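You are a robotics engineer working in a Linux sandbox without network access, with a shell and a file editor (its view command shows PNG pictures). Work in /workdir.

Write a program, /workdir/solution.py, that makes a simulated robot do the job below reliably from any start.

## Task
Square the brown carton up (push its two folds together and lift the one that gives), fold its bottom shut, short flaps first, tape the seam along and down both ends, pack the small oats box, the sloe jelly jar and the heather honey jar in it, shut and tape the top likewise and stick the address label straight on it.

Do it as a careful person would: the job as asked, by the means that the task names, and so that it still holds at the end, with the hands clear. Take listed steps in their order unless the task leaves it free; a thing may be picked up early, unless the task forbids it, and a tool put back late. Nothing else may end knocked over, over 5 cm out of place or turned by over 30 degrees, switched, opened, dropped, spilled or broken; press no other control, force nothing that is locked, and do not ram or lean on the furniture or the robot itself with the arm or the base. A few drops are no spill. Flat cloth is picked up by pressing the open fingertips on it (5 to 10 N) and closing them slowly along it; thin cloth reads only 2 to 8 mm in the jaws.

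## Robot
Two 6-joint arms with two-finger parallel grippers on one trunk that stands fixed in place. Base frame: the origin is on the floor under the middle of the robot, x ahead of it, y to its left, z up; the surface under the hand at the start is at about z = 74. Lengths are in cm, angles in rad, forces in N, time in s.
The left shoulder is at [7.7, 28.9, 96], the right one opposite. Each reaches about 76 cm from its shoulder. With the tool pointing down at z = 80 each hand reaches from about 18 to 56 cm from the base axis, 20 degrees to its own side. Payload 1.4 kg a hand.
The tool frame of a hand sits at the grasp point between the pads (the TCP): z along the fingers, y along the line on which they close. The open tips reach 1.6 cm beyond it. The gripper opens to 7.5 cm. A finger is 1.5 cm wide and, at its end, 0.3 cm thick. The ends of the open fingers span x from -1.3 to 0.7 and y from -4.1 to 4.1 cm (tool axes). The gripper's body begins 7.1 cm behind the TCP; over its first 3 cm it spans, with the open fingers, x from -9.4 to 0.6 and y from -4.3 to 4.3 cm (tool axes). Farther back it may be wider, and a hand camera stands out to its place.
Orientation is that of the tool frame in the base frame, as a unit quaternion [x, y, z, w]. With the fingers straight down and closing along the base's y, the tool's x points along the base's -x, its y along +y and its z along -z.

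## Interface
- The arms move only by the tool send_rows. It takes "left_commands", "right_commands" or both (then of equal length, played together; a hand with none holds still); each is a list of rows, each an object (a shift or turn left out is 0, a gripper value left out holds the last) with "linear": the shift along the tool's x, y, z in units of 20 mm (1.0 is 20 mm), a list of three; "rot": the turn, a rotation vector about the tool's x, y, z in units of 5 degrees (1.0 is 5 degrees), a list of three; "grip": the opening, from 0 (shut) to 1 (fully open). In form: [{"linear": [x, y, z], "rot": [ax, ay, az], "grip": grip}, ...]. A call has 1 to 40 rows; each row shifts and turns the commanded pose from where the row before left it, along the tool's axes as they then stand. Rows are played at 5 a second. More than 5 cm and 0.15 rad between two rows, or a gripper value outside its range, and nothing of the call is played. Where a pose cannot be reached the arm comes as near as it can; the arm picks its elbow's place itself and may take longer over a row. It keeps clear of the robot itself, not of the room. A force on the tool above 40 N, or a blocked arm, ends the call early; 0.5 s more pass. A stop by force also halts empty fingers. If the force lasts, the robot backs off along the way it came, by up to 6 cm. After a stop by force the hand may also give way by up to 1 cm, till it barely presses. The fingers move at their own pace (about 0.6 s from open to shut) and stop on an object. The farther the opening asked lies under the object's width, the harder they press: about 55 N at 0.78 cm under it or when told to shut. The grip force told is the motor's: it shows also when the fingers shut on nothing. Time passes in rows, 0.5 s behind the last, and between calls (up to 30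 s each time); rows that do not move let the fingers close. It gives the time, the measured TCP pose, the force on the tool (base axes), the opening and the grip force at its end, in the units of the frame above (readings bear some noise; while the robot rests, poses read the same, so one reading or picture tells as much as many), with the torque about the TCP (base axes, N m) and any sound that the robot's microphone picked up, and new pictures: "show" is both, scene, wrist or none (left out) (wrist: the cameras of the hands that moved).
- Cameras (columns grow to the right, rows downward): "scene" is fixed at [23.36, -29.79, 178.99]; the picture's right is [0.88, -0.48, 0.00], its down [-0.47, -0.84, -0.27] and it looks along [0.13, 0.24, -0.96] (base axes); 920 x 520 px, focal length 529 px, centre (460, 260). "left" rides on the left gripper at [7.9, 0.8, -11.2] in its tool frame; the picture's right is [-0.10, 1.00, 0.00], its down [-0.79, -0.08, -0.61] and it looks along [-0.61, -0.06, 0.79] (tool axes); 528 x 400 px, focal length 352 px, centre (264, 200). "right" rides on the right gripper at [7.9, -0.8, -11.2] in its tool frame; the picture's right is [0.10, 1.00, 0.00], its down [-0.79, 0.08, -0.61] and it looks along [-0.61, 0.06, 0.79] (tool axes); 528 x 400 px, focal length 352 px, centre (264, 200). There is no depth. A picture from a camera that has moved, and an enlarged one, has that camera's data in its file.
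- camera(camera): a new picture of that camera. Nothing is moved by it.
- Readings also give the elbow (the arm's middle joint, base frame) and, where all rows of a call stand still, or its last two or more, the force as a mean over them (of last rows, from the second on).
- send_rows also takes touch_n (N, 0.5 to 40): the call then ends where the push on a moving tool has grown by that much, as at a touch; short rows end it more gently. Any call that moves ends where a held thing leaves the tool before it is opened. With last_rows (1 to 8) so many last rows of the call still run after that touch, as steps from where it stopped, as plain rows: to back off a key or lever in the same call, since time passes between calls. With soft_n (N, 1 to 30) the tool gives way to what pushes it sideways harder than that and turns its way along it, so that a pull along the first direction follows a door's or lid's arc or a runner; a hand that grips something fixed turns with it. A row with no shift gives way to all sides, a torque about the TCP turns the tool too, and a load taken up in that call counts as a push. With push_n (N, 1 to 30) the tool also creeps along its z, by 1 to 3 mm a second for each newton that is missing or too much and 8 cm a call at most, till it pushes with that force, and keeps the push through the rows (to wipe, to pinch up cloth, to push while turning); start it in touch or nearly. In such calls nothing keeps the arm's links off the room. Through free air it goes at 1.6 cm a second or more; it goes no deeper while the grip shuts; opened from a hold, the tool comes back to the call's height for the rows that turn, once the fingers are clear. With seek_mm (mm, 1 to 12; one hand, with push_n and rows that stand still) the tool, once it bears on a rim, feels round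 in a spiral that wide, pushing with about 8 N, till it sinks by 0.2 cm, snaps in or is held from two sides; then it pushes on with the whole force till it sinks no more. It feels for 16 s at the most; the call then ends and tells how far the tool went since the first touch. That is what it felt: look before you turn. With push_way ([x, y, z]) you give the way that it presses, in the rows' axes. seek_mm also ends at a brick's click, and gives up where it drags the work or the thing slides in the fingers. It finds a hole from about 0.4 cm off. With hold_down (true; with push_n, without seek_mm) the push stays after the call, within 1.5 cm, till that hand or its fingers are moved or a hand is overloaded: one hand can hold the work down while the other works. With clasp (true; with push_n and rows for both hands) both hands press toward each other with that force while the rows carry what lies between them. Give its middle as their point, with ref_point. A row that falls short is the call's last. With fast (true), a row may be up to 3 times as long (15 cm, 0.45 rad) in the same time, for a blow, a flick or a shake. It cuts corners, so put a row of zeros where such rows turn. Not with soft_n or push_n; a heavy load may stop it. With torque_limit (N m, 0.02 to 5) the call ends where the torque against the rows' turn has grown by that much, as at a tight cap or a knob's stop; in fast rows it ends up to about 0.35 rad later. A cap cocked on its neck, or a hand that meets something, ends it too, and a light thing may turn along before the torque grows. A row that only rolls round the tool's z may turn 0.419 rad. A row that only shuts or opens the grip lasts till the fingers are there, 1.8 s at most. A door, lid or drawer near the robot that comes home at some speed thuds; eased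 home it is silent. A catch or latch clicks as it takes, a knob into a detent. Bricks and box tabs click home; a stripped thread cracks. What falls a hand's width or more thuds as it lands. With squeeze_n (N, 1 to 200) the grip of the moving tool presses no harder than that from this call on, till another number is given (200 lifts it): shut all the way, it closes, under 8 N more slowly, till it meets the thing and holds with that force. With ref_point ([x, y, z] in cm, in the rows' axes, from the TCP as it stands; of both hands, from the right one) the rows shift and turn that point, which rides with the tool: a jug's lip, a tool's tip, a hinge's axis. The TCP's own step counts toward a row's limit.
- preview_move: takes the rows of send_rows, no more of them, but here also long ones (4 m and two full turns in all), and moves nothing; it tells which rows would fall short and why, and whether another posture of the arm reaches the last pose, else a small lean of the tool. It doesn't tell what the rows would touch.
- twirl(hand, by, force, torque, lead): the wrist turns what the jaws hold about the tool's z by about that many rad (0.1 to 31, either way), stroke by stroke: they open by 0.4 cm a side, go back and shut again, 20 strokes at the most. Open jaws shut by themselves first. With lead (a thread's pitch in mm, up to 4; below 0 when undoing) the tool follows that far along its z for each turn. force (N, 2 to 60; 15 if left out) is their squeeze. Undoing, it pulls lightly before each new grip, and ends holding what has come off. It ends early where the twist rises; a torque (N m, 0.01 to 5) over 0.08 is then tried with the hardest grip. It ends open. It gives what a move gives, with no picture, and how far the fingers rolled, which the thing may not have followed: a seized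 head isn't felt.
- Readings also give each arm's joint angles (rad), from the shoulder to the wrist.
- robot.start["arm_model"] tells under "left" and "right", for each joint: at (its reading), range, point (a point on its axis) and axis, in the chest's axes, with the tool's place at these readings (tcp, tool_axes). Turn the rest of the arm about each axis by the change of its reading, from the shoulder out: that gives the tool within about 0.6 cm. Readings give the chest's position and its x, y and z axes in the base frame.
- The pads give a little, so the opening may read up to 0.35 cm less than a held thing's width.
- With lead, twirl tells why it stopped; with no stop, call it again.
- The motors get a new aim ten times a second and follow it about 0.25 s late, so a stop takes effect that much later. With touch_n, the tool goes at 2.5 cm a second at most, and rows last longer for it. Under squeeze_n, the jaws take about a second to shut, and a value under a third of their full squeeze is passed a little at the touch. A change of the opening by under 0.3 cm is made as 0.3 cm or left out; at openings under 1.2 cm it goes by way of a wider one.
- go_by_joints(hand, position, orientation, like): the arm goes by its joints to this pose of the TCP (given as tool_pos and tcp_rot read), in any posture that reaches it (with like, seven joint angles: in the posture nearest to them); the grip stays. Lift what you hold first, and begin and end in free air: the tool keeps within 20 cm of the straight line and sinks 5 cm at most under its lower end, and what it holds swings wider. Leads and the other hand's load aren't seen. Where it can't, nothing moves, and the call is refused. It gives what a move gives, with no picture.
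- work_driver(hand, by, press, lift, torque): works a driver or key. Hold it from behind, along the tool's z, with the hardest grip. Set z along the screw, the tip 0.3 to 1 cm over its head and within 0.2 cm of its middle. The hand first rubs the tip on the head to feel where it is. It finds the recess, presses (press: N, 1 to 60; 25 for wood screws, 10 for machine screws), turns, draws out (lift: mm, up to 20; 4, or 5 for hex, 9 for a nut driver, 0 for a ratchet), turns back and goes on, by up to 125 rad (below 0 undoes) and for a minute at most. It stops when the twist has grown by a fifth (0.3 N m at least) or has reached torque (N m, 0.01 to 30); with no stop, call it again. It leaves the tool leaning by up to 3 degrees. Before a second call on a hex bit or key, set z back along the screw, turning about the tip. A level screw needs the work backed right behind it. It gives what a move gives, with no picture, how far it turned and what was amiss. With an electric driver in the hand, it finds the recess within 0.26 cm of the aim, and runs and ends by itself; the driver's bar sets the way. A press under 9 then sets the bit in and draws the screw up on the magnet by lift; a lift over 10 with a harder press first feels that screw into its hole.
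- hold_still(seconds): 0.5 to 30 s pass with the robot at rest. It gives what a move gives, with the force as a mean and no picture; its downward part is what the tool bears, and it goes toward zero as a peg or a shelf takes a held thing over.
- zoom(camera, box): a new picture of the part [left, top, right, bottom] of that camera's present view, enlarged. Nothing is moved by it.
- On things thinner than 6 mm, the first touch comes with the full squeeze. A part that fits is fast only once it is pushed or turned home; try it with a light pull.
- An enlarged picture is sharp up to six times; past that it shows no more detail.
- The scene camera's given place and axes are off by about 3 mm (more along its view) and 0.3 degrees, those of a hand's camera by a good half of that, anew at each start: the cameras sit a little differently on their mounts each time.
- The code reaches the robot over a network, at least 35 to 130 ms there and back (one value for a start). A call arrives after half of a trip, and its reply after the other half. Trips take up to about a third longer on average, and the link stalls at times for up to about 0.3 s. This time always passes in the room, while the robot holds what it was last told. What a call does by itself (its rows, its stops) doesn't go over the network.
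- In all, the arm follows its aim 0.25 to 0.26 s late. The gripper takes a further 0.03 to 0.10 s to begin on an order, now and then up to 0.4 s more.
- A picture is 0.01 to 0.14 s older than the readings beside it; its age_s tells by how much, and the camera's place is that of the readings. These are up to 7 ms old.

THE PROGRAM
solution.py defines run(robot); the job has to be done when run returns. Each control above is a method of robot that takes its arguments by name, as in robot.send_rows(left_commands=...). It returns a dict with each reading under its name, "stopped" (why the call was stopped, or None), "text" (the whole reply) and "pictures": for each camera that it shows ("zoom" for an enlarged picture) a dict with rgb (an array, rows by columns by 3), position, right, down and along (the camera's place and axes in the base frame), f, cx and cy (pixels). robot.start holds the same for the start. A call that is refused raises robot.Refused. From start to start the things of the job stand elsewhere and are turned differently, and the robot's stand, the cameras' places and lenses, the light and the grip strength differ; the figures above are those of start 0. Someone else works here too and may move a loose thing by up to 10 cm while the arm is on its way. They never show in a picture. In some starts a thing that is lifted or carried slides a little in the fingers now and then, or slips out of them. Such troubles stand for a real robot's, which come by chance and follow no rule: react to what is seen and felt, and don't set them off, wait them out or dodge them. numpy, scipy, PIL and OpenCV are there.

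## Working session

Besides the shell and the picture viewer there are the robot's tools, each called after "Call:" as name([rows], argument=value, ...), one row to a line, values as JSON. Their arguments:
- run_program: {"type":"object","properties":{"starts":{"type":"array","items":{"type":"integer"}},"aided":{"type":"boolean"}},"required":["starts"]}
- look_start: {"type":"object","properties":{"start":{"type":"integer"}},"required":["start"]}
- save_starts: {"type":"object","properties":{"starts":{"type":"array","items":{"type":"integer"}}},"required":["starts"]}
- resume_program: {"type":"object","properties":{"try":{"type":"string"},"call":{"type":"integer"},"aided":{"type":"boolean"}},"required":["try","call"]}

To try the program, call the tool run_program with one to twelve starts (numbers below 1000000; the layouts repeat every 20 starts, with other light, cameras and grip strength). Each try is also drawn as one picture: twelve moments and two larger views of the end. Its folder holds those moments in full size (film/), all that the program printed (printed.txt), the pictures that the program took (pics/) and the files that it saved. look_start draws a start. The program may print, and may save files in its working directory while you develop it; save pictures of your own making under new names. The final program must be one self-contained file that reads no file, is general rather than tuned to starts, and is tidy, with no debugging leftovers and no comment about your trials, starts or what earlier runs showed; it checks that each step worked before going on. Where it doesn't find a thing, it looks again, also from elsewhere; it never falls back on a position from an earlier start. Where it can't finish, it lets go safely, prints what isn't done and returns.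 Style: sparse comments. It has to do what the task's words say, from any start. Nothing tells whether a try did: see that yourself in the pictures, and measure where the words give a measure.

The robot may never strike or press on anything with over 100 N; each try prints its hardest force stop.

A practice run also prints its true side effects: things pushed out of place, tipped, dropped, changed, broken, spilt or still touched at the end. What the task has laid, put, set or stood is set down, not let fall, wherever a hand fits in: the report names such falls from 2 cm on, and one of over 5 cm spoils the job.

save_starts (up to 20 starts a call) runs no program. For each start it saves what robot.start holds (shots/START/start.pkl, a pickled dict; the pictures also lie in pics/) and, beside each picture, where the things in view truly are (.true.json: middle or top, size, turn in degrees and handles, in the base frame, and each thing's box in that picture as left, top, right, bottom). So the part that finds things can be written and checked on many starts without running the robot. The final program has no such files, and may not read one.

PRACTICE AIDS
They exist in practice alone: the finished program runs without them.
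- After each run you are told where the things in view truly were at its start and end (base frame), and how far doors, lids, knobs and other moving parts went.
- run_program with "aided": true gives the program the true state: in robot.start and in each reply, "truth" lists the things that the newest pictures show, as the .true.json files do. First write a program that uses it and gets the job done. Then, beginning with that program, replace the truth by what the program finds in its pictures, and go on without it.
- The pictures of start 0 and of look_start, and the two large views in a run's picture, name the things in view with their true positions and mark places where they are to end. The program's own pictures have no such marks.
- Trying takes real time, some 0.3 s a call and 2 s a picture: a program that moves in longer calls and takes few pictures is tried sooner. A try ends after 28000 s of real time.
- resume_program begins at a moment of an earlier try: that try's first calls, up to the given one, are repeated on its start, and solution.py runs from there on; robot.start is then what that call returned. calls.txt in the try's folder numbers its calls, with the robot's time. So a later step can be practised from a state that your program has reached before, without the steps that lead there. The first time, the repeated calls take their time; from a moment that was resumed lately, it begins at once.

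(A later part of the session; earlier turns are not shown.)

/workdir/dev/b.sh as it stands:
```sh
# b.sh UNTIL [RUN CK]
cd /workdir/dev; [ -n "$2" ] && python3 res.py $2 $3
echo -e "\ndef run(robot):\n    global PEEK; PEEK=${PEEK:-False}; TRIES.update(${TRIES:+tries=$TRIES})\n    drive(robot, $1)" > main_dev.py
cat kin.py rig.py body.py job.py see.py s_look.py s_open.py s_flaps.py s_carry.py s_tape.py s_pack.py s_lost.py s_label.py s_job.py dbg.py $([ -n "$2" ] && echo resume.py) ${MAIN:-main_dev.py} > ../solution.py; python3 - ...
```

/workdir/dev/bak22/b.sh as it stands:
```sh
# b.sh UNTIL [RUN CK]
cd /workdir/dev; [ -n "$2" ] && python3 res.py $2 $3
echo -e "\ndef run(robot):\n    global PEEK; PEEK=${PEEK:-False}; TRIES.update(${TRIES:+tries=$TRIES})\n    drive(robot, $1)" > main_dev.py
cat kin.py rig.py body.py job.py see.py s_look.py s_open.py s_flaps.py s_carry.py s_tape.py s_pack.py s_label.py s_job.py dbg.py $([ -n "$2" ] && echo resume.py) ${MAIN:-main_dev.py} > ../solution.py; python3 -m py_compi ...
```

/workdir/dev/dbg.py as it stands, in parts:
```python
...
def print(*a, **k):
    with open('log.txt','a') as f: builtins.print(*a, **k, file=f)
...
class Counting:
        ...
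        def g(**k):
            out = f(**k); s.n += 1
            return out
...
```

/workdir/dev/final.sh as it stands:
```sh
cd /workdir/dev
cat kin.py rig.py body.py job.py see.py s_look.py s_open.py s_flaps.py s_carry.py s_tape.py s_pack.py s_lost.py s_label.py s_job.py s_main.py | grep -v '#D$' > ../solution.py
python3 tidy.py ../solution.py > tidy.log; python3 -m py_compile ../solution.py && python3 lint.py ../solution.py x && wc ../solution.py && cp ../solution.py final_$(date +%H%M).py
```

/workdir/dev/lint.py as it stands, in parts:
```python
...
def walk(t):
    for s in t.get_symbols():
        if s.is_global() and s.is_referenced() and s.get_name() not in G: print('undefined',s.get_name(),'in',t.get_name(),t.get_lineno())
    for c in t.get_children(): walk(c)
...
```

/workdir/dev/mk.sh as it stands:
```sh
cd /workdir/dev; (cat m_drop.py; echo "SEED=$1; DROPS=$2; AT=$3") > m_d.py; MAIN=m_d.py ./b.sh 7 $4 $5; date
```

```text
truly, parts that move: brown carton left bottom flap turns from 90 (shut) to 0 (open) degrees: 0 at the start, 0 to 0 on the way, 0 at the end; brown carton front bottom flap turns from 90 (shut) to 0 (open) degrees: 0 at the start, 0 to 0.1 on the way, 0.1 at the end; brown carton back bottom flap turns from 90 (shut) to 0 (open) degrees: 0 at the start, -8.1 to 8 on the way, 8 at the end; brown carton left wall turns from 90 (shut) to 0 (open) degrees: 2 at the start, 2 to 129.9 on the way, 76.6 at the end; brown carton back wall turns from 90 (shut) to 0 (open) degrees: 178 at the start, 50.1 to 178 on the way, 103.4 at the end; brown carton left top flap turns from 90 (shut) to 0 (open) degrees: 0 at the start, 0 to 0 on the way, 0 at the end; brown carton front top flap turns from 90 (shut) to 0 (open) degrees: 0 at the start,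 0 to 0.1 on the way, 0.1 at the end; brown carton back top flap turns from 90 (shut) to 0 (open) degrees: 0 at the start, 0 to 0 on the way, 0 at the end
CRASH 3 Traceback (most recent call last):
  File "solution.py", line 2694, in drive
    job.attempt(*steps[k][1:], **TRIES)
    ~~~~~~~~~~~^^^^^^^^^^^^^^^^^^^^^^^^
  File "solution.py", line 2346, in attempt
    if step(*given):
       ~~~~^^^^^^^^
  File "solution.py", line 2399, in raise_tube
    self.stand_up(standing(self.bench, FACING, STILTS, before.angle))
    ~~~~~~~~~~~~~^^^^^^^^^^^^^^^^^^^^^^^^^^^^^^^^^^^^^^^^^^^^^^^^^^^^
  File "solution.py", line 1274, in stand_up
    self.let_go("right", opening=5)
    ~~~~~~~~~~~^^^^^^^^^^^^^^^^^^^^
TypeError: Retriever.let_go() got an unexpected keyword argument 'opening'

start 200: the program ran to its end; ended at 174 s after 119 calls; force stops 1, the hardest at 49 N; side effects: parcel back bottom is still touched; picture: runs/162_start200/film.png
truly, at the start (base frame, cm): small oats box middle [27.4, 16.5, 75.8], turned 49.0 degrees; brown carton inside top [35.2, -15.6, 81.8], turned -102.0 degrees; sloe jelly jar middle [29.7, 4.3, 77.1], turned 36.0 degrees; heather honey jar middle [37.1, 23.5, 77.1], turned -93.0 degrees; address label middle [51.0, 15.4, 81.5], turned -59.0 degrees; brown carton left bottom flap middle [32.0, -11.3, 74.8], turned to 0.0 degrees (shut 90.0, open 0.0); brown carton front bottom flap middle [30.9, -14.6, 74.2], turned to 0.0 degrees (shut 90.0, open 0.0); brown carton left wall middle [40.3, -13.1, 74.8], turned to 2.0 degrees (shut 90.0, open 0.0); brown carton back bottom flap middle [27.7, -29.3, 75.1], turned to 0.0 degrees (shut 90.0, open 0.0); brown carton back wall middle [36.3, -31.2, 75.1], turned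 to 178.0 degrees (shut 90.0, open 0.0); brown carton left top flap middle [48.6, -15.0, 74.8], turned to 0.0 degrees (shut 90.0, open 0.0); brown carton front top flap middle [48.2, -18.5, 74.2], turned to 0.0 degrees (shut 90.0, open 0.0); brown carton back top flap middle [45.0, -33.1, 75.1], turned to 0.0 degrees (shut 90.0, open 0.0); label feeder middle [53.2, 16.7, 77.7], turned -59.0 degrees
truly, at the end (base frame, cm): brown carton middle [32.4, -11.9, 86.8], turned -77.0 degrees; small oats box middle [27.9, 15.4, 75.8], turned -80.0 degrees; brown carton inside top [39.8, -10.2, 91.4], turned -77.0 degrees; sloe jelly jar middle [38.2, 12.3, 77.1], turned -23.0 degrees; heather honey jar middle [37.1, 23.5, 77.1], turned -93.0 degrees; address label middle [51.0, 15.4, 81.5], turned -59.0 degrees; brown carton back bottom flap middle [46.9, -12.9, 96.0], turned to 9.2 degrees (shut 90.0, open 0.0); brown carton back wall middle [47.7, -12.8, 87.2], turned to 106.6 degrees (shut 90.0, open 0.0); brown carton right bottom flap middle [42.2, -23.2, 95.6], turned to -0.1 degrees (shut 90.0, open 0.0); brown carton front bottom flap middle [32.2, -11.8, 95.7], turned to 0.5 degrees (shut 90.0, open 0.0); brown carton left bottom flap middle [37.4, -1.4, 95.3], turned to 0.0 degrees (shut 90.0, open 0.0); brown carton right wall middle [42.5, -23.3, 87.2], turned to 73.4 degrees (shut 90.0, open 0.0); brown carton left wall middle [37.7, -1.4, 86.8], turned to 73.4 degrees (shut 90.0, open 0.0); brown carton back top flap middle [48.0, -12.9, 78.3], turned to -0.0 degrees (shut 90.0, open 0.0); brown carton right top flap middle [42.7, -23.3, 78.7], turned to 0.1 degrees (shut 90.0, open 0.0); brown carton front top flap middle [32.9, -11.9, 77.9], turned to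 3.6 degrees (shut 90.0, open 0.0)
truly, parts that move: brown carton left bottom flap turns from 90 (shut) to 0 (open) degrees: 0 at the start, 0 to 0 on the way, 0 at the end; brown carton front bottom flap turns from 90 (shut) to 0 (open) degrees: 0 at the start, 0 to 0.5 on the way, 0.5 at the end; brown carton left wall turns from 90 (shut) to 0 (open) degrees: 2 at the start, 2 to 127.3 on the way, 73.4 at the end; brown carton back bottom flap turns from 90 (shut) to 0 (open) degrees: 0 at the start, -8 to 9.2 on the way, 9.2 at the end; brown carton back wall turns from 90 (shut) to 0 (open) degrees: 178 at the start, 52.7 to 178 on the way, 106.6 at the end; brown carton left top flap turns from 90 (shut) to 0 (open) degrees: 0 at the start, 0 to 2.1 on the way, 1.3 at the end; brown carton front top flap turns from 90 (shut) to 0 (open) degrees: 0 at the start, 0 to 3.6 on the way, 3.6 at the end; brown carton back top flap turns from 90 (shut) to 0 (open) degrees: 0 at the start, 0 to 0 on the way, -0 at the end
CRASH 3 Traceback (most recent call last):
  File "solution.py", line 2694, in drive
    job.attempt(*steps[k][1:], **TRIES)
    ~~~~~~~~~~~^^^^^^^^^^^^^^^^^^^^^^^^
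  File "solution.py", line 2346, in attempt
    if step(*given):
       ~~~~^^^^^^^^
  File "solution.py", line 2399, in raise_tube
    self.stand_up(standing(self.bench, FACING, STILTS, before.angle))
    ~~~~~~~~~~~~~^^^^^^^^^^^^^^^^^^^^^^^^^^^^^^^^^^^^^^^^^^^^^^^^^^^^
  File "solution.py", line 1274, in stand_up
    self.let_go("right", opening=5)
    ~~~~~~~~~~~^^^^^^^^^^^^^^^^^^^^
TypeError: Retriever.let_go() got an unexpected keyword argument 'opening'

start 201: the program ran to its end; ended at 149 s after 89 calls; force stops 0; side effects: parcel back bottom is still touched; picture: runs/162_start201/film.png
truly, at the start (base frame, cm): brown carton middle [40.1, -21.4, 74.2], turned -64.0 degrees; small oats box middle [34.3, -2.8, 75.8], turned 89.0 degrees; brown carton inside top [36.1, -23.3, 81.8], turned -64.0 degrees; sloe jelly jar middle [27.0, 19.0, 77.1], turned 145.0 degrees; heather honey jar middle [26.5, 9.5, 77.1], turned -51.0 degrees; address label middle [44.1, 1.3, 81.5], turned -84.0 degrees; brown carton left bottom flap middle [30.9, -21.9, 74.8], turned to 0.0 degrees (shut 90.0, open 0.0); brown carton front bottom flap middle [32.1, -25.3, 74.2], turned to 0.0 degrees (shut 90.0, open 0.0); brown carton left wall middle [38.5, -18.2, 74.8], turned to 2.0 degrees (shut 90.0, open 0.0); brown carton back bottom flap middle [38.6, -38.8, 75.1], turned to 0.0 degrees (shut 90.0, open 0.0); label feeder middle [46.7, 1.6, 77.7], turned -84.0 degrees; brown carton back wall middle [46.6, -34.9, 75.1], turned to 178.0 degrees (shut 90.0, open 0.0); brown carton left top flap middle [46.2, -14.6, 74.8], turned to 0.0 degrees (shut 90.0, open 0.0); brown carton front top flap middle [48.1, -17.6, 74.2], turned to 0.0 degrees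 (shut 90.0, open 0.0); brown carton back top flap middle [54.6, -31.1, 75.1], turned to 0.0 degrees (shut 90.0, open 0.0); carton leaflet middle [71.9, -32.1, 87.3], turned -77.0 degrees
truly, at the end (base frame, cm): brown carton middle [29.6, -19.6, 86.7], turned -76.0 degrees; small oats box middle [36.8, 14.3, 75.8], turned -141.0 degrees; brown carton inside top [37.1, -17.8, 91.1], turned -76.0 degrees; address label middle [44.1, 1.3, 81.5], turned -84.0 degrees; brown carton back bottom flap middle [44.3, -19.8, 95.5], turned to 10.0 degrees (shut 90.0, open 0.0); brown carton back wall middle [45.0, -19.6, 86.7], turned to 103.9 degrees (shut 90.0, open 0.0); brown carton right bottom flap middle [39.8, -30.5, 95.2], turned to -0.0 degrees (shut 90.0, open 0.0); brown carton front bottom flap middle [29.6, -19.6, 95.5], turned to 0.0 degrees (shut 90.0, open 0.0); brown carton left bottom flap middle [34.7, -8.8, 95.2], turned to 1.3 degrees (shut 90.0, open 0.0); brown carton right wall middle [39.9, -30.5, 86.7], turned to 76.1 degrees (shut 90.0, open 0.0); brown carton left wall middle [34.8, -8.7, 86.7], turned to 76.1 degrees (shut 90.0, open 0.0); brown carton back top flap middle [45.0, -19.6, 77.8], turned to 0.0 degrees (shut 90.0, open 0.0); brown carton right top flap middle [39.9, -30.5, 78.2], turned to 0.0 degrees (shut 90.0, open 0.0); brown carton left top flap middle [34.8, -8.7, 78.2], turned to 0.0 degrees (shut 90.0, open 0.0); brown carton front top flap middle [29.8, -19.6, 77.8], turned to 1.7 degrees (shut 90.0, open 0.0); label feeder middle [46.7, 1.6, 77.7], turned -84.0 degrees
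truly, parts that move: brown carton left bottom flap turns from 90 (shut) to 0 (open) degrees: 0 at the start, 0 to 1.3 on the way, 1.3 at the end; brown carton front bottom flap turns from 90 (shut) to 0 (open) degrees: 0 at the start, 0 to 0 on the way, 0 at the end; brown carton left wall turns from 90 (shut) to 0 (open) degrees: 2 at the start, 2 to 130 on the way, 76.1 at the end; brown carton back bottom flap turns from 90 (shut) to 0 (open) degrees: 0 at the start, -4.1 to 10 on the way, 10 at the end; brown carton back wall turns from 90 (shut) to 0 (open) degrees: 178 at the start, 50 to 178 on the way, 103.9 at the end; brown carton left top flap turns from 90 (shut) to 0 (open) degrees: 0 at the start, 0 to 0 on the way, 0 at the end; brown carton front top flap turns from 90 (shut) to 0 (open) degrees: 0 at the start, 0 to 1.7 on the way, 1.7 at the end; brown carton back top flap turns from 90 (shut) to 0 (open) degrees: 0 at the start, 0 to 0 on the way, 0 at the end
CRASH 3 Traceback (most recent call last):
  File "solution.py", line 2694, in drive
    job.attempt(*steps[k][1:], **TRIES)
    ~~~~~~~~~~~^^^^^^^^^^^^^^^^^^^^^^^^
  File "solution.py", line 2346, in attempt
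    if step(*given):
       ~~~~^^^^^^^^
  File "solution.py", line 2399, in raise_tube
    self.stand_up(standing(self.bench, FACING, STILTS, before.angle))
    ~~~~~~~~~~~~~^^^^^^^^^^^^^^^^^^^^^^^^^^^^^^^^^^^^^^^^^^^^^^^^^^^^
  File "solution.py", line 1274, in stand_up
    self.let_go("right", opening=5)
    ~~~~~~~~~~~^^^^^^^^^^^^^^^^^^^^
TypeError: Retriever.let_go() got an unexpected keyword argument 'opening'

start 202: the program ran to its end; ended at 204 s after 128 calls; force stops 0; side effects: parcel back bottom is still touched; picture: runs/162_start202/film.png
truly, at the start (base frame, cm): brown carton middle [34.8, -13.6, 74.2], turned -87.0 degrees; small oats box middle [28.6, 32.1, 75.8], turned -26.0 degrees; brown carton inside top [30.4, -13.8, 81.8], turned -87.0 degrees; sloe jelly jar middle [22.2, 13.4, 77.1], turned 87.0 degrees; heather honey jar middle [35.9, 7.0, 77.1], turned -150.0 degrees; address label middle [44.8, 21.3, 81.5], turned -109.0 degrees; brown carton left wall middle [34.7, -10.1, 74.8], turned to 2.0 degrees (shut 90.0, open 0.0); brown carton left bottom flap middle [26.2, -10.5, 74.8], turned to 0.0 degrees (shut 90.0, open 0.0); brown carton front bottom flap middle [26.0, -14.0, 74.2], turned to 0.0 degrees (shut 90.0, open 0.0); brown carton left top flap middle [43.1, -9.6, 74.8], turned to 0.0 degrees (shut 90.0, open 0.0); brown carton front top flap middle [43.7, -13.1, 74.2], turned to 0.0 degrees (shut 90.0, open 0.0); brown carton back wall middle [35.6, -28.5, 75.1], turned to 178.0 degrees (shut 90.0, open 0.0); brown carton back bottom flap middle [26.7, -29.0, 75.1], turned to 0.0 degrees (shut 90.0, open 0.0); label feeder middle [47.2, 20.4, 77.7], turned -109.0 degrees; brown carton back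 top flap middle [44.5, -28.1, 75.1], turned to 0.0 degrees (shut 90.0, open 0.0); carton leaflet middle [67.3, -13.8, 87.3], turned -94.0 degrees
truly, at the end (base frame, cm): brown carton middle [31.8, -11.9, 86.6], turned -77.0 degrees; small oats box middle [29.9, 30.7, 75.8], turned 40.0 degrees; brown carton inside top [39.2, -10.1, 91.2], turned -77.0 degrees; sloe jelly jar middle [27.2, 18.2, 77.1], turned 66.0 degrees; heather honey jar middle [42.3, 35.6, 77.1], turned -105.0 degrees; address label middle [44.8, 21.3, 81.5], turned -109.0 degrees; brown carton back bottom flap middle [46.4, -11.2, 95.7], turned to 9.1 degrees (shut 90.0, open 0.0); brown carton back wall middle [47.1, -11.1, 86.8], turned to 100.5 degrees (shut 90.0, open 0.0); brown carton right bottom flap middle [41.9, -22.4, 95.2], turned to -0.0 degrees (shut 90.0, open 0.0); brown carton right wall middle [42.0, -22.4, 86.7], turned to 79.5 degrees (shut 90.0, open 0.0); brown carton front bottom flap middle [31.7, -11.9, 95.5], turned to 0.3 degrees (shut 90.0, open 0.0); brown carton left bottom flap middle [36.8, -0.6, 95.2], turned to 0.0 degrees (shut 90.0, open 0.0); brown carton left wall middle [36.9, -0.6, 86.7], turned to 79.5 degrees (shut 90.0, open 0.0); brown carton back top flap middle [47.2, -11.0, 77.9], turned to 0.0 degrees (shut 90.0, open 0.0); brown carton right top flap middle [42.1, -22.3, 78.2], turned to 0.0 degrees (shut 90.0, open 0.0); brown carton front top flap middle [32.0, -11.8, 77.8], turned to 1.8 degrees (shut 90.0, open 0.0)
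truly, parts that move: brown carton left wall turns from 90 (shut) to 0 (open) degrees: 2 at the start, 2 to 131 on the way, 79.5 at the end; brown carton left bottom flap turns from 90 (shut) to 0 (open) degrees: 0 at the start, 0 to 0 on the way, 0 at the end; brown carton front bottom flap turns from 90 (shut) to 0 (open) degrees: 0 at the start, 0 to 0.3 on the way, 0.3 at the end; brown carton left top flap turns from 90 (shut) to 0 (open) degrees: 0 at the start, 0 to 1.4 on the way, 1.3 at the end; brown carton front top flap turns from 90 (shut) to 0 (open) degrees: 0 at the start, 0 to 1.9 on the way, 1.8 at the end; brown carton back wall turns from 90 (shut) to 0 (open) degrees: 178 at the start, 49 to 178 on the way, 100.5 at the end; brown carton back bottom flap turns from 90 (shut) to 0 (open) degrees: 0 at the start, -8.6 to 9.1 on the way, 9.1 at the end; brown carton back top flap turns from 90 (shut) to 0 (open) degrees: 0 at the start, 0 to 0 on the way, 0 at the end
CRASH 3 Traceback (most recent call last):
  File "solution.py", line 2694, in drive
    job.attempt(*steps[k][1:], **TRIES)
    ~~~~~~~~~~~^^^^^^^^^^^^^^^^^^^^^^^^
  File "solution.py", line 2346, in attempt
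    if step(*given):
       ~~~~^^^^^^^^
  File "solution.py", line 2399, in raise_tube
    self.stand_up(standing(self.bench, FACING, STILTS, before.angle))
    ~~~~~~~~~~~~~^^^^^^^^^^^^^^^^^^^^^^^^^^^^^^^^^^^^^^^^^^^^^^^^^^^^
  File "solution.py", line 1274, in stand_up
    self.let_go("right", opening=5)
    ~~~~~~~~~~~^^^^^^^^^^^^^^^^^^^^
TypeError: Retriever.let_go() got an unexpected keyword argument 'opening'

start 203: the program ran to its end; ended at 194 s after 126 calls; force stops 0; side effects: parcel back bottom is still touched; picture: runs/162_start203/film.png
truly, at the start (base frame, cm): brown carton middle [41.6, -11.0, 74.2], turned -82.0 degrees; small oats box middle [35.7, 31.1, 75.8], turned 81.0 degrees; brown carton inside top [37.1, -11.6, 81.8], turned -82.0 degrees; sloe jelly jar middle [40.1, 8.2, 77.1], turned -162.0 degrees; heather honey jar middle [53.6, 11.1, 77.1], turned -24.0 degrees; address label middle [46.5, 25.1, 81.5], turned -107.0 degrees; brown carton left bottom flap middle [32.7, -8.7, 74.8], turned to 0.0 degrees (shut 90.0, open 0.0); brown carton front bottom flap middle [32.8, -12.3, 74.2], turned to 0.0 degrees (shut 90.0, open 0.0); brown carton left wall middle [41.1, -7.5, 74.8], turned to 2.0 degrees (shut 90.0, open 0.0); brown carton back bottom flap middle [34.9, -27.1, 75.1], turned to 0.0 degrees (shut 90.0, open 0.0); brown carton left top flap middle [49.5, -6.3, 74.8], turned to 0.0 degrees (shut 90.0, open 0.0); brown carton front top flap middle [50.4, -9.7, 74.2], turned to 0.0 degrees (shut 90.0, open 0.0); label feeder middle [49.0, 24.3, 77.7], turned -107.0 degrees; brown carton back wall middle [43.7, -25.8, 75.1], turned to 178.0 degrees (shut 90.0, open 0.0); brown carton back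 top flap middle [52.5, -24.6, 75.1], turned to 0.0 degrees (shut 90.0, open 0.0)
truly, at the end (base frame, cm): brown carton middle [32.5, -11.9, 86.7], turned -76.0 degrees; small oats box middle [33.5, 27.7, 75.8], turned 102.0 degrees; brown carton inside top [39.9, -10.1, 91.2], turned -76.0 degrees; sloe jelly jar middle [41.0, 37.8, 77.1], turned -113.0 degrees; heather honey jar middle [31.1, 15.1, 77.1], turned 92.0 degrees; address label middle [46.5, 25.1, 81.5], turned -107.0 degrees; brown carton back bottom flap middle [47.0, -15.0, 95.5], turned to 8.9 degrees (shut 90.0, open 0.0); brown carton right bottom flap middle [42.5, -24.4, 95.2], turned to -1.3 degrees (shut 90.0, open 0.0); brown carton back wall middle [47.6, -14.8, 86.7], turned to 115.2 degrees (shut 90.0, open 0.0); brown carton right wall middle [42.6, -24.3, 86.7], turned to 64.8 degrees (shut 90.0, open 0.0); brown carton front bottom flap middle [32.5, -11.9, 95.5], turned to 0.0 degrees (shut 90.0, open 0.0); brown carton left bottom flap middle [37.5, -2.5, 95.2], turned to -0.0 degrees (shut 90.0, open 0.0); brown carton back top flap middle [47.6, -14.8, 77.8], turned to 0.0 degrees (shut 90.0, open 0.0); brown carton left wall middle [37.5, -2.5, 86.7], turned to 64.8 degrees (shut 90.0, open 0.0); brown carton right top flap middle [42.6, -24.2, 78.2], turned to 0.5 degrees (shut 90.0, open 0.0); brown carton front top flap middle [32.6, -11.9, 77.8], turned to 1.4 degrees (shut 90.0, open 0.0)
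truly, parts that move: brown carton left bottom flap turns from 90 (shut) to 0 (open) degrees: 0 at the start, 0 to 0 on the way, -0 at the end; brown carton front bottom flap turns from 90 (shut) to 0 (open) degrees: 0 at the start, 0 to 0 on the way, 0 at the end; brown carton left wall turns from 90 (shut) to 0 (open) degrees: 2 at the start, 2 to 124.2 on the way, 64.8 at the end; brown carton back bottom flap turns from 90 (shut) to 0 (open) degrees: 0 at the start, -7.7 to 8.9 on the way, 8.9 at the end; brown carton left top flap turns from 90 (shut) to 0 (open) degrees: 0 at the start, 0 to 1.5 on the way, 1.3 at the end; brown carton front top flap turns from 90 (shut) to 0 (open) degrees: 0 at the start, 0 to 1.9 on the way, 1.4 at the end; brown carton back wall turns from 90 (shut) to 0 (open) degrees: 178 at the start, 55.8 to 178 on the way, 115.2 at the end; brown carton back top flap turns from 90 (shut) to 0 (open) degrees: 0 at the start, 0 to 0 on the way, 0 at the end
CRASH 3 Traceback (most recent call last):
  File "solution.py", line 2694, in drive
    job.attempt(*steps[k][1:], **TRIES)
    ~~~~~~~~~~~^^^^^^^^^^^^^^^^^^^^^^^^
  File "solution.py", line 2346, in attempt
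    if step(*given):
       ~~~~^^^^^^^^
  File "solution.py", line 2399, in raise_tube
    self.stand_up(standing(self.bench, FACING, STILTS, before.angle))
    ~~~~~~~~~~~~~^^^^^^^^^^^^^^^^^^^^^^^^^^^^^^^^^^^^^^^^^^^^^^^^^^^^
  File "solution.py", line 1274, in stand_up
    self.let_go("right", opening=5)
    ~~~~~~~~~~~^^^^^^^^^^^^^^^^^^^^
TypeError: Retriever.let_go() got an unexpected keyword argument 'opening'
```

```bash
cd /workdir/dev && cat >> lint.py <<'EOF'
import collections
fam=[c for c in tree.body if isinstance(c,ast.ClassDef) and c.name not in ('Carton','View','Failed','Amiss')]
defs=collections.defaultdict(list)
for c in fam:
    for f in c.body:
        if isinstance(f,ast.FunctionDef): defs[f.name].append(f)
for k,v in defs.items():
    if len(v)>1 and k!='__init__': print('method twice',k,[f.lineno for f in v])
for c in fam:
    for n in ast.walk(c):
        if isinstance(n,ast.Attribute) and isinstance(n.ctx,ast.Store) and isinstance(n.value,ast.Name) and n.value.id=='self' and n.attr in defs: print('attribute hides method',n.attr,n.lineno)
tops=collections.defaultdict(list)
for s in tree.body:
    if isinstance(s,(ast.FunctionDef,ast.ClassDef)): tops[s.name].append(s)
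    elif isinstance(s,ast.Assign):
        for t in s.targets:
            for n in ast.walk(t):
                if isinstance(n,ast.Name) and isinstance(n.ctx,ast.Store): tops[n.id].append(s)
for k,v in tops.items():
    if len(v)>1: print('global twice',k,[s.lineno for s in v])
def check(call,f,skip):
    a=f.args; names=[x.arg for x in a.args][skip:]; star=any(isinstance(x,ast.Starred) for x in call.args); kw=[k.arg for k in call.keywords]
    if not star and len(call.args)>len(names) and not a.vararg: print('too many',f.name,call.lineno)
    for k in kw:
        if k and k not in names+[x.arg for x in a.kwonlyargs] and not a.kwarg: print('bad keyword',k,f.name,call.lineno)
    if not star and None not in kw:
        for k in names[len(call.args):len(names)-len(a.defaults)]:
            if k not in kw: print('missing',k,f.name,call.lineno)
for c in fam:
    for n in ast.walk(c):
        if isinstance(n,ast.Call) and isinstance(n.func,ast.Attribute) and isinstance(n.func.value,ast.Name) and n.func.value.id=='self' and n.func.attr in defs: check(n,defs[n.func.attr][-1],1)
for top_ in tree.body:
    for f in ([top_] if isinstance(top_,ast.FunctionDef) else [g for g in top_.body if isinstance(g,ast.FunctionDef)] if isinstance(top_,ast.ClassDef) else []):
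        local={n.id for n in ast.walk(f) if isinstance(n,ast.Name) and isinstance(n.ctx,ast.Store)}|{x.arg for x in ast.walk(f) if isinstance(x,ast.arg)}|{g.name for g in ast.walk(f) if isinstance(g,ast.FunctionDef) and g is not f}
        for n in ast.walk(f):
            if isinstance(n,ast.Call) and isinstance(n.func,ast.Name) and n.func.id not in local and isinstance(tops.get(n.func.id,[0])[-1],ast.FunctionDef): check(n,tops[n.func.id][-1],0)
EOF
python3 lint.py ../solution.py; grep -n 'let_go' s_*.py dbg.py mk.sh *.py | sort -u | cut -c1-150 | grep -v '^final_'
```

```text
method twice let_go [1283, 2165]
bad keyword opening let_go 1274
too many let_go 1443
e15.py:12:        rig.stand_up(goal); rig.let_go('right',5); rig.look(goal); ck(rig,'stand'); at = 'stand'
e15.py:16:        rig.let_go('right'); rig.look()
e15.py:19:        rig.let_go('left'); rig.travel(left=ease('left',pose(-7*rig.carton.a)@rig.aim['left'])); rig.pinch('right','front',8); rig.look()
e15.py:23:        rig.let_go('right'); rig.travel(left=ease('left',pose(-6*rig.carton.a-8*rig.carton.b)@rig.aim['left'])); rig.look(); rig.fold_long()
e20.py:3:    rig.let_go('right'); rig.look()
e20.py:5:    rig.let_go('left'); rig.travel(left=ease('left',pose(-7*rig.carton.a)@rig.aim['left'])); rig.pinch('right','front',8); rig.look()
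e20.py:7:    rig.let_go('right'); rig.travel(left=ease('left',pose(-6*rig.carton.a-8*rig.carton.b)@rig.aim['left'])); rig.look(); rig.fold_long(); rig
e21.py:15:        rig.stand_up(goal); rig.let_go('right',5); rig.look(goal); ck(rig,'stand'); at = 'stand'
e21.py:19:        rig.let_go('right'); rig.look()
e21.py:22:        rig.let_go('left'); rig.travel(left=ease('left',pose(-7*rig.carton.a)@rig.aim['left'])); rig.pinch('right','front',8); rig.look()
e21.py:26:        rig.let_go('right'); rig.travel(left=ease('left',pose(-6*rig.carton.a-8*rig.carton.b)@rig.aim['left'])); rig.look(); rig.fold_long()
e23.py:3:    rig.let_go('right'); rig.look()
e24.py:10:        goal=standing((38,-13),rad(-75),5.45); rig.stand_up(goal); rig.let_go('right',5); rig.look(goal)
e26.py:5:        goal=standing((33,-10),rad(-78),5.45); rig.stand_up(goal); rig.let_go('right',5); rig.look(goal)
e27.py:5:        rig.pinch('left','front',-6); rig.spread(); rig.let_go('left'); rig.look()
s_flaps.py:144:        self.let_go("left")
s_flaps.py:158:        self.let_go("left", "right")
s_flaps.py:217:            self.let_go(holder)
s_job.py:42:                        self.let_go(hand)
s_lost.py:140:        self.let_go(hand)
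s_lost.py:149:    def let_go(self, hand):
s_open.py:196:        self.let_go("right", opening=5)
s_open.py:205:    def let_go(self, *hands, opening=3.0):
```

```bash
cd /workdir/dev && cat s_lost.py | grep -v '#D$' && cat s_carry.py | grep -v '#D$'
```

```text
# ---------------------------------------------------------------- things that have fallen

# A thing's solid parts, the layer that shows them, and those parts that bear its own colour.
GLASS, LID, SHAFT = disc((0, 0, 2.7), 4.5, 4.6), disc((0, 0, 5.7), 4.6, 1.0), slab((0.6, 0.2, 2.9), (12.4, 2.4, 3.4))
PLATE = slab((9, 0.9, 0.1), (8.8, 5.8, 0.2)) + [(pose((18, -1.2, 0.1), turn(Z, -0.45)), vec(11, 2.6, 0.2))]
SOLIDS = {"gun": (SHAFT + ROLL + PLATE + slab(ROLLER, (2.4, 2.4, 4.8)), "rim", SHAFT + disc((12.8, 2.6, 2.9), 7.4, 4.85)),
          "oats": (LOOKS["oats"][1], "packet", []), **dict.fromkeys(JARS, (GLASS + LID, "filled", LID))}
# How it may lie: the roll and pitch, how many handlings that is from right, and how far off that roll it may be let go.
RESTS = {"gun": ((0, 0, 0, 36), (-90, -20, 1, 12), (-90, 48, 1, 0), (90, -7, 1, 12), (180, 0, 2, 0)), "oats": ((0, 0, 0, 24), (90, 0, 1, 0), (0, 90, 1, 0)),
         **dict.fromkeys(JARS, ((0, 0, 0, 0), (0, 90, 1, 0), (0, 180, 2, 0)))}


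def rested(name, roll, pitch):
    """The thing turned so, with its lowest point at height zero."""
    R = turn(Y, rad(pitch)) @ turn(X, rad(roll))
    solid = disc((0, 0, 3.1), 5.1, 6.2) if name in JARS else SOLIDS[name][0]
    return pose(-min((corners(*part) @ R[2]).min() for part in solid) * Z, R)


def moved(T, parts):
    return [(T @ frame, size) for frame, size in parts]


def likeness(views, name, T):
    """How much of what the views show there is what the thing would show in this pose."""
    parts, layer, marks = SOLIDS[name]
    middle, reach = apply(T, LOADS[name][4]), 22 if name == "gun" else 8
    frames, sizes = boxes(moved(T, [(frame, size + 0.05) for frame, size in marks] + parts))
    both, either = np.zeros((2, 2))
    for view in views:
        grid = vec(*itertools.product(np.linspace(-reach, reach, 60), repeat=2))
        uv = project(view.pic, middle + grid @ [view.pic["right"], view.pic["down"]])
        depth, box = view.cast(uv, frames, sizes)
        known = view.clear(uv, np.where(box < 0, (on_level(view.pic, uv, TABLE) - view.eye) @ view.pic["along"], depth))
        shown = vec(view.read(layer, uv), view.read(LOOKS[name][0], uv))
        wanted = vec(box >= 0, (box >= 0) & (box < (len(marks) or 99)))
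        both, either = both + np.minimum(shown, wanted) @ known, either + np.maximum(shown, wanted) @ known
    return ((both + (0, 10)) / (either + 20)).mean()


def lie_of(views, name, area):
    """The likeness, the rest and the place on the table that suit the views best."""
    parts, layer, _ = SOLIDS[name]
    found = [(0, None, None)]
    for rest in RESTS[name]:
        lain = moved(rested(name, *rest[:2]), parts)
        upright = name in JARS and rest[1] != 90
        for yaws in [[0]] if upright else np.arange(0, 360, 10).reshape(4 if name == "gun" else 9, -1):
            for score, x in search(views, layer, lain, area, yaws):
                if score > 0.2:
                    x = fit(views, lambda x: lay(x, lain), x, (3, 3, 1e-3 if upright else 0.3), layer, (3, 2, 1.2, 0.7))[0]
                    found.append((likeness(views, name, on_table(x) @ rested(name, *rest[:2])) - 0.015 * rest[2], rest, x))
    return max(found, key=lambda f: f[0])


def all_holds(name):
    """The tool's poses all round the thing's handle or middle."""
    middles = [(u, 0.2, 2.9) for u in (3.2, 2.2)] if name == "gun" else [GOODS[name] / 2 * Z]
    for middle, closing, around, side in itertools.product(middles, (Y, Z) if name in ("gun", "oats") else (Y,), range(0, 360, 15), (1, -1)):
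        way = turn(closing, rad(around)) @ X
        yield tip(middle, axes(way, x=side * np.cross(closing, way)), vec(-0.4, 0, 0.7))


class Retriever(Packer):
    due = None

    def locate(self, name, hand):
        """Looks from ever more sides for a fallen thing, near where it fell and then everywhere."""
        target, views, eyes = self.lost[name], [], []
        known = [part for other, x in self.places.items() for part in lay(x, LOOKS[other][3])]
        known += [part for c in (self.carton, self.carton.but(front=0.7, back=0.7)) for part in c.panels().values()]
        for k in range(5):
            price = lambda T, q: (4 * hidden(self.scene["position"], target[None], balls(hand, T)) + 0.25 * np.linalg.norm(q - HOME)
                                  - min((math.dist(T[:3, 3], eye) for eye in eyes), default=0) / 15)
            self.travel(**{hand: self.vantage(hand, target, (45,) if name == "gun" or k > 1 else (32,), price, self.cloud(OTHER[hand]))}, grips={hand: OPENING})
            eyes.append(self.at(hand)[:3, 3])
            fresh = self.views_of(target, 55, [hand]) if k < 2 else [self.view(camera) for camera in ("scene", *SIDE)]
            for view in fresh:
                view.hide(known, 0.7)
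            views += fresh
            like, rest, x = lie_of(views, name, [(c - 20, c + 20) for c in target[:2]] if k < 2 else AREAS["flat"])
            if like > 0.4:
                target = apply(on_table(x) @ rested(name, *rest[:2]), LOADS[name][4])
            if k and like > max(0.45, 0.58 - 0.05 * k):
                self.lost[name] = target
                return rest, x
        raise Failed(f"the fallen {name} was not found")

    def set_downs(self, name, rest):
        """Poses near its home in which to let the thing go, with their costs: so that it lies better, or else handier."""
        cloud, _, _, _, centre = LOADS[name]
        home, blocks, found = self.homes[name], self.around(name) + self.carton.blocks(), []
        dips, places = ((0, 10, 20), [(0, 6), (0, -5, 5)]) if name == "gun" else ((0,), [(0, -6, 6, 12), (0, -6, 6)])
        for roll, pitch, rank, slack in RESTS[name]:
            same = (roll, pitch) == rest[:2] and rank > 0
            if rank != max(0, rest[2] - 1) and not (same and name != "gun"):
                continue
            for off, dip, yaw, *aside in itertools.product(range(-slack, slack + 1, 12), dips, np.radians(np.arange(0, 360, 15)), *places):
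                T = pose(R=turn(Z, yaw)) @ rested(name, roll + off, pitch + dip)
                T = pose(apply(on_table(home), centre * (1, 1, 0)) + (*aside, 0) - apply(T, centre) * (1, 1, 0)) @ T
                points = np.column_stack([apply(T, cloud[:, :3]), cloud[:, 3]])
                askew = abs(wrap(yaw - home[2])) / (8 if rest[2] else 1) if name == "gun" else same * (3 + abs(yaw - math.pi))
                if points[:, 0].min() > self.edge + 2 and points[:, 1].max() < self.end - 3 and clearance(points, blocks) > 1.5:
                    found.append((abs(off) / 40 + dip / 25 + np.abs(aside).sum() / 30 + askew, T))
        return found

    def remedy(self, name, hand, rest, x):
        """Its worth, the thing's pose over x, the hold, and where to let go. The jaws turn the thing a little where the wrist can't."""
        base, blocks = rested(name, *rest[:2]), self.around(name) + self.carton.blocks() + [block(pose((55, -20, TABLE - 1)), (90, 150, 2.2))]
        downs, plans = self.set_downs(name, rest), [(-99, None, None, None)]
        for hold, spin in itertools.product(all_holds(name), turns_of(name)[::2] if name in JARS and rest[1] != 90 else [np.eye(4)]):
            wanted, opening = on_table(x) @ spin @ base @ hold, min(OPENING, width_in(name, hold) + 3.6)
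            if wanted[2, 2] > 0.05 or solve(hand, wanted)[1] < -0.5:
                continue
            T, bulk = ease(hand, wanted), [block(*part) for part in moved(wanted @ inv(hold), (ROLL + slab((9, 0.9, 0.7), (8.8, 5.8, 1.4))) * (name == "gun"))]
            room = min(0.8, margin(hand, T, bulk, opening - 3.6), *(margin(hand, F, blocks + bulk, opening) for F in (T, ease(hand, backed(T, 3.5, 1.5)))))
            variants = [(cost, [down @ hold], down) for cost, down in downs if down[2, :3] @ hold[:3, 2] < 0.1]
            if room > 0 and variants and gap(T, wanted)[1] < 0.4:
                there, (cost, _, down) = pick(hand, variants, blocks, room, opening=opening)
                tried = sum(gap(T, F)[0] < 2.5 and gap(T, F)[1] < 0.2 for F in self.missed)
                if there > -0.3:
                    plans.append((2 * there - cost - tried - 4 * gap(T, wanted)[1] + (hold[0, 3] - abs(hold[0, 2])) / 2 * (name == "gun"), spin @ base, hold, down))
        return max(plans, key=lambda plan: plan[0])

    def set_right(self, name, hand, rest, x):
        """Takes the thing as it lies, and lets it go a step nearer to how it should."""
        parts, layer, _ = SOLIDS[name]
        worth, base, hold, self.due = self.remedy(name, hand, rest, x)
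        if hold is None:
            return self.draw_in(name, hand, on_table(x) @ rested(name, *rest[:2]))
        self.travel(**{hand: ease(hand, backed(on_table(x) @ base @ hold, 5, 3))}, grips={hand: width_in(name, hold) + 3.6})
        finer, _, share = fit([self.view(hand)], lambda x: lay(x, moved(base, parts)), x, (0.7, 0.7, 0.05), layer, (1.2, 0.7, 0.4))
        self.grip(hand, name, ease(hand, on_table(finer if share > 0.4 else x) @ base @ hold), hold)
        self.let_go(hand)

    def draw_in(self, name, hand, T):
        """Draws a thing that can't be taken where it lies to where the hand has most room."""
        middle, behind = (apply(T, (3, 0.2, 2.9)), 2.8) if name == "gun" else (apply(T, GOODS[name] / 2 * Z), 3.6)
        way = unit((vec(34, 48 * SIDE[hand] if name == "gun" else 16, 0) - middle) * (1, 1, 0))
        self.draw(hand, [middle + 1.2 * Z + (d - behind) * way for d in (0, 5, 10, 15)], self.around(name) + self.carton.blocks(), 7 if name == "gun" else 3)
        self.lose(name, pose(8 * way) @ T)

    def let_go(self, hand):
        name, hold = self.held[hand]
        self.travel(**{hand: ease(hand, backed(self.due @ hold, 0, 6))})
        self.lower(hand, self.due)
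        self.lose(name, self.due)

    def lose(self, name, T):
        self.lost[name], self.due = vec(*apply(T, LOADS[name][4])[:2], TABLE + 3), None
        self.things[name] = [block(pose(self.lost[name], turn(Z, azimuth(T[:3, 0]))), (32, 20, 32) if name == "gun" else (10, 10, 8))]

    def fell_in(self, name):
        """Whether one of the goods, having slipped over the open carton, shows in it."""
        c = self.carton
        if c.o[2] > TABLE + 9 or c.u[2] < 0.5 or (np.abs(apply(inv(c.T), self.lost[name])[:2]) > (LONG + 5, SHORT + 5)).any():
            return False
        inside = apply(c.T, vec(*itertools.product(np.arange(-10, 10.1, 0.5), np.arange(-6.5, 6.6, 0.5), [FLOOR + 3])))
        price = lambda T, q: 4 * hidden(self.scene["position"], inside[::20], balls("left", T)) + 0.25 * np.linalg.norm(q - HOME)
        self.travel(left=self.vantage("left", c.o, (30, 36), price, self.cloud("right"), (85, 70)))
        for view in self.views_of(c.o, 30, ["left"]):
            uv = project(view.pic, inside)
            if np.sum((view.read(LOOKS[name][0], uv) > 0.4) & view.clear(uv, (inside - view.eye) @ view.pic["along"])) > 8:
                return True
        return False

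    def retrieve(self, name):
        """Brings a thing that has slipped from the jaws back to where it was taken."""
        if name in GOODS and self.fell_in(name):
            self.packed.append(name)
            return self.lost.pop(name), self.things.pop(name)
        hand, holds = ("right", GUN_HOLDS) if name == "gun" else ("left", any_hold(name))
        for _ in range(8):
            rest, x = self.locate(name, hand)
            self.things[name], self.due = [block(*part) for part in lay(x, moved(rested(name, *rest[:2]), SOLIDS[name][0]))], None
            near = math.dist(x[:2], self.homes[name][:2]) < 3 and (name != "gun" or abs(wrap(x[2] - self.homes[name][2])) < 0.15)
            if not rest[2] and (near or self.grasp(hand, name, x, holds, self.around(name) + self.carton.blocks())[0] > 0):
                self.note(name, x)
                if not near:
                    self.take(hand, name, holds, GRIP if name == "gun" else None)
                    self.put(hand, self.homes[name])
                return self.lost.pop(name)
            self.set_right(name, hand, rest, x)
        raise Failed(f"the fallen {name} could not be set right")


# ---------------------------------------------------------------- carrying things

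GOODS = {"oats": vec(9, 5, 3.6), "sloe": vec(5.2, 5.2, 6.2), "honey": vec(5.2, 5.2, 6.2)}
JARS = "sloe", "honey"
ROLLER, WHEEL, WEIGHT = vec(22.9, -3.35, 2.9), 1.25, vec(11, 1, 2.9)
ROLL = disc((12.8, 2.6, 2.9), 10.7, 4.8)
GRIP = pose((4.5, 0, 2.0), axes(vec(math.sin(rad(18)), 0, -math.cos(rad(18))), x=X))
# Where the wrist can't turn as far as the handle lies, the jaws turn the gun the rest of the way.
GUN_HOLDS = [(k / 12, pose(GRIP[:3, 3], turn(Z, rad(k)) @ GRIP[:3, :3])) for k in range(0, 29, 4)]
GUN = vec((-4.5, 0, 2.9, 1.7), (-1.5, 0, 2.9, 1.7), (12.8, 2.6, 2.9, 3.0),
          *[(12.8 + 3.3 * math.cos(a), 2.6 + 3.3 * math.sin(a), w, 2.1) for a in np.radians(np.arange(0, 360, 45)) for w in (1.7, 4.1)],
          *[(u, v, w, 1.3) for u, v in ((23.2, -3.35), (20.5, -1.5), (18, -2.5)) for w in (1.2, 4.6)])
OATS, POT = vec(*[(x, y, 1.8, 2.0) for x in (-2.9, 0, 2.9) for y in (-0.8, 0.8)]), vec((0, 0, 2.2, 2.7), (0, 0, 4.0, 2.7))
# The balls that a thing fills, its widths in the jaws, the squeeze, its weight and where that acts.
LOADS = {"oats": (OATS, GOODS["oats"], 15, 1.5, 1.8 * Z), "gun": (GUN, (12.4, 2.4, 3.6), 200, 5.0, WEIGHT),
         **dict.fromkeys(JARS, (POT, (4.9, 4.9, 6.2), 25, 1.5, 3 * Z))}


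def holding(name, tilt, roll=0):
    """The tool's pose in the frame of one of the goods."""
    return tip((0, 0, GOODS[name][2] - 2.3), turn(X, rad(roll)) @ turn(Y, rad(tilt)) @ DOWN, vec(-0.5, 0, 1.4))


def width_in(name, hold):
    return LOADS[name][1][np.abs(hold[:3, 1]).argmax()]


def turns_of(name):
    return [pose(R=turn(Z, rad(k))) for k in {"oats": (0, 180), "gun": (0,)}.get(name, range(0, 360, 15))]


class Carrier(Folder):
    def grasp(self, hand, name, x, holds, blocks):
        """Of (cost, hold) pairs, the best for the thing at x: its room, its turn about the thing and the hold."""
        variants = []
        for (cost, hold), spin in itertools.product(holds, turns_of(name)):
            T = on_table(x) @ spin @ hold
            tried = sum(gap(T, F)[0] < 2.5 and gap(T, F)[1] < 0.2 for F in self.missed)
            variants.append((cost + abs(solve(hand, T)[0][5]) / 4 + tried, [T, backed(T, 3.5, 1.5)], spin, hold))
        room, (_, _, spin, hold) = pick(hand, variants, blocks, opening=OPENING if name in GOODS else 6.0)
        return room, spin, hold

    def bear(self, hand, name, hold):
        cloud, _, _, weight, centre = LOADS[name]
        self.held[hand] = name, hold
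        self.load[hand], self.weight[hand] = np.column_stack([apply(inv(hold), cloud[:, :3]), cloud[:, 3]]), [(weight * Z, apply(inv(hold), centre))]

    def unload(self, hand):
        self.held[hand], self.load[hand], self.weight[hand] = None, (), ()

    def take(self, hand, name, holds, true_hold=None):
        """Picks a thing up. A `true_hold` is what the shutting jaws turn it to."""
        for _ in range(4):
            before = self.places[name]
            room, spin, hold = self.grasp(hand, name, before, holds, self.around(name) + self.carton.blocks())
            self.travel(**{hand: ease(hand, backed(on_table(before) @ spin @ hold, 4, 3))}, grips={hand: OPENING})
            self.find(name, hand)
            x = self.places[name]
            x[2] = before[2] + (wrap(x[2] - before[2], math.pi if name == "oats" else 2 * math.pi) if len(turns_of(name)) < 3 else 0)
            if math.dist(x[:2], before[:2]) < 2 and abs(x[2] - before[2]) < 0.2:
                break
        else:
            raise Amiss(f"the {name} does not lie still")
        if name not in self.lost:
            self.homes[name] = x
        self.grip(hand, name, on_table(x) @ spin @ hold, hold if true_hold is None else true_hold)

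    def grip(self, hand, name, T, hold):
        self.go(hand, ease(hand, backed(T, 3.5, 1.5)), speed=10)
        self.settle(hand, ease(hand, backed(T, 3.5, 1.5)), tries=1)
        self.go(hand, pose(T[:3, 3] - backed(T, 3.2, 1.3)[:3, 3]) @ self.aim[hand], speed=8)
        self.missed.append(T)
        if self.miss(hand, T)[2] < -2:
            raise Amiss(f"the hand does not get down to the {name}")
        self.settle(hand, T)
        self.jaws(hand, 0, squeeze_n=LOADS[name][2])
        if abs(self.width(hand) - width_in(name, hold)) > 0.8:
            raise Amiss(f"the {name} is not in the jaws")
        self.taken, self.missed = self.at(hand), []
        self.bear(hand, name, hold)
        self.things.pop(name), self.places.pop(name, None)
        self.go(hand, [self.bearing(hand, T), self.bearing(hand, ease(hand, backed(T, 0, 5)))], speed=8)

    def check_hold(self, hand):
        """Sees how the thing sits in the jaws now. Tells how far it has slid, or None if that is unclear."""
        name, hold = self.held[hand]
        layer, parts = LOOKS[name][:2]
        views, tool = [self.view(hand)], self.at(hand)
        guesses = [(0, (1.3, 0.25, 0.8, 0.025, 0.08, 0.025))]
        if name == "gun":
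            layer, parts = "brown", HANDLE + ROLL + slab(ROLLER, (2.4, 2.4, 4.8))
            views += self.views_of(apply(tool @ inv(hold), ROLLER), 36, [OTHER[hand]])
            guesses = [(0, (1.3, 0.25, 0.8, 0.025, 0.12, 0.025))] + [(far, (3, 1, 2, 0.2, 0.3, 0.2)) for far in (5, 9)]
        slid = lambda x: pose(x[:3], Rotation.from_rotvec(x[3:]).as_matrix()) @ inv(hold)
        for far, spread in guesses:
            x, _, share = fit(views, lambda x: [(tool @ slid(x) @ frame, size) for frame, size in parts], np.r_[far * hold[0, :3], 0, 0, 0],
                              spread, layer, (4, 4, 3, 2, 1.2, 0.7, 0.4) if far else (2.5, 2, 1.2, 0.7, 0.4))
            if share > 0.25:
                self.bear(hand, name, inv(slid(x)))
                return np.linalg.norm(x[:3])
        return None

    def put(self, hand, x):
        """Sets what the hand holds down on the table."""
        name, hold = self.held[hand]
        self.travel(**{hand: ease(hand, backed(on_table(x) @ hold, 0, 7))})
        self.check_hold(hand)
        self.lower(hand, on_table(x))
        self.note(name, vec(*x))
        self.find(name, hand)

    def lower(self, hand, place):
        T = ease(hand, place @ self.held[hand][1])
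        self.go(hand, self.bearing(hand, backed(T, 0, 1.5)), speed=7)
        self.settle(hand, backed(T, 0, 1.5), tries=1)
        self.shift(hand, -1.8 * Z, speed=4)
        self.go(hand, backed(T, 0, -0.3), speed=4)
        self.jaws(hand, min(OPENING, self.width(hand) + 3))
        self.unload(hand)
        self.go(hand, [ease(hand, backed(T, 4, -3 * T[2, 2]))], speed=10)
```

```bash
cd /workdir/dev && sed -i 's/self\.let_go(hand)/self.deposit(hand)/; s/def let_go(self, hand):/def deposit(self, hand):/' s_lost.py s_job.py && ./final.sh && ./b.sh 20
```

```text
never used: ['__dict__', 'filled', 'gold', 'packet', 'run', 'scarlet']
  2490  17677 133692 ../solution.py
built
```

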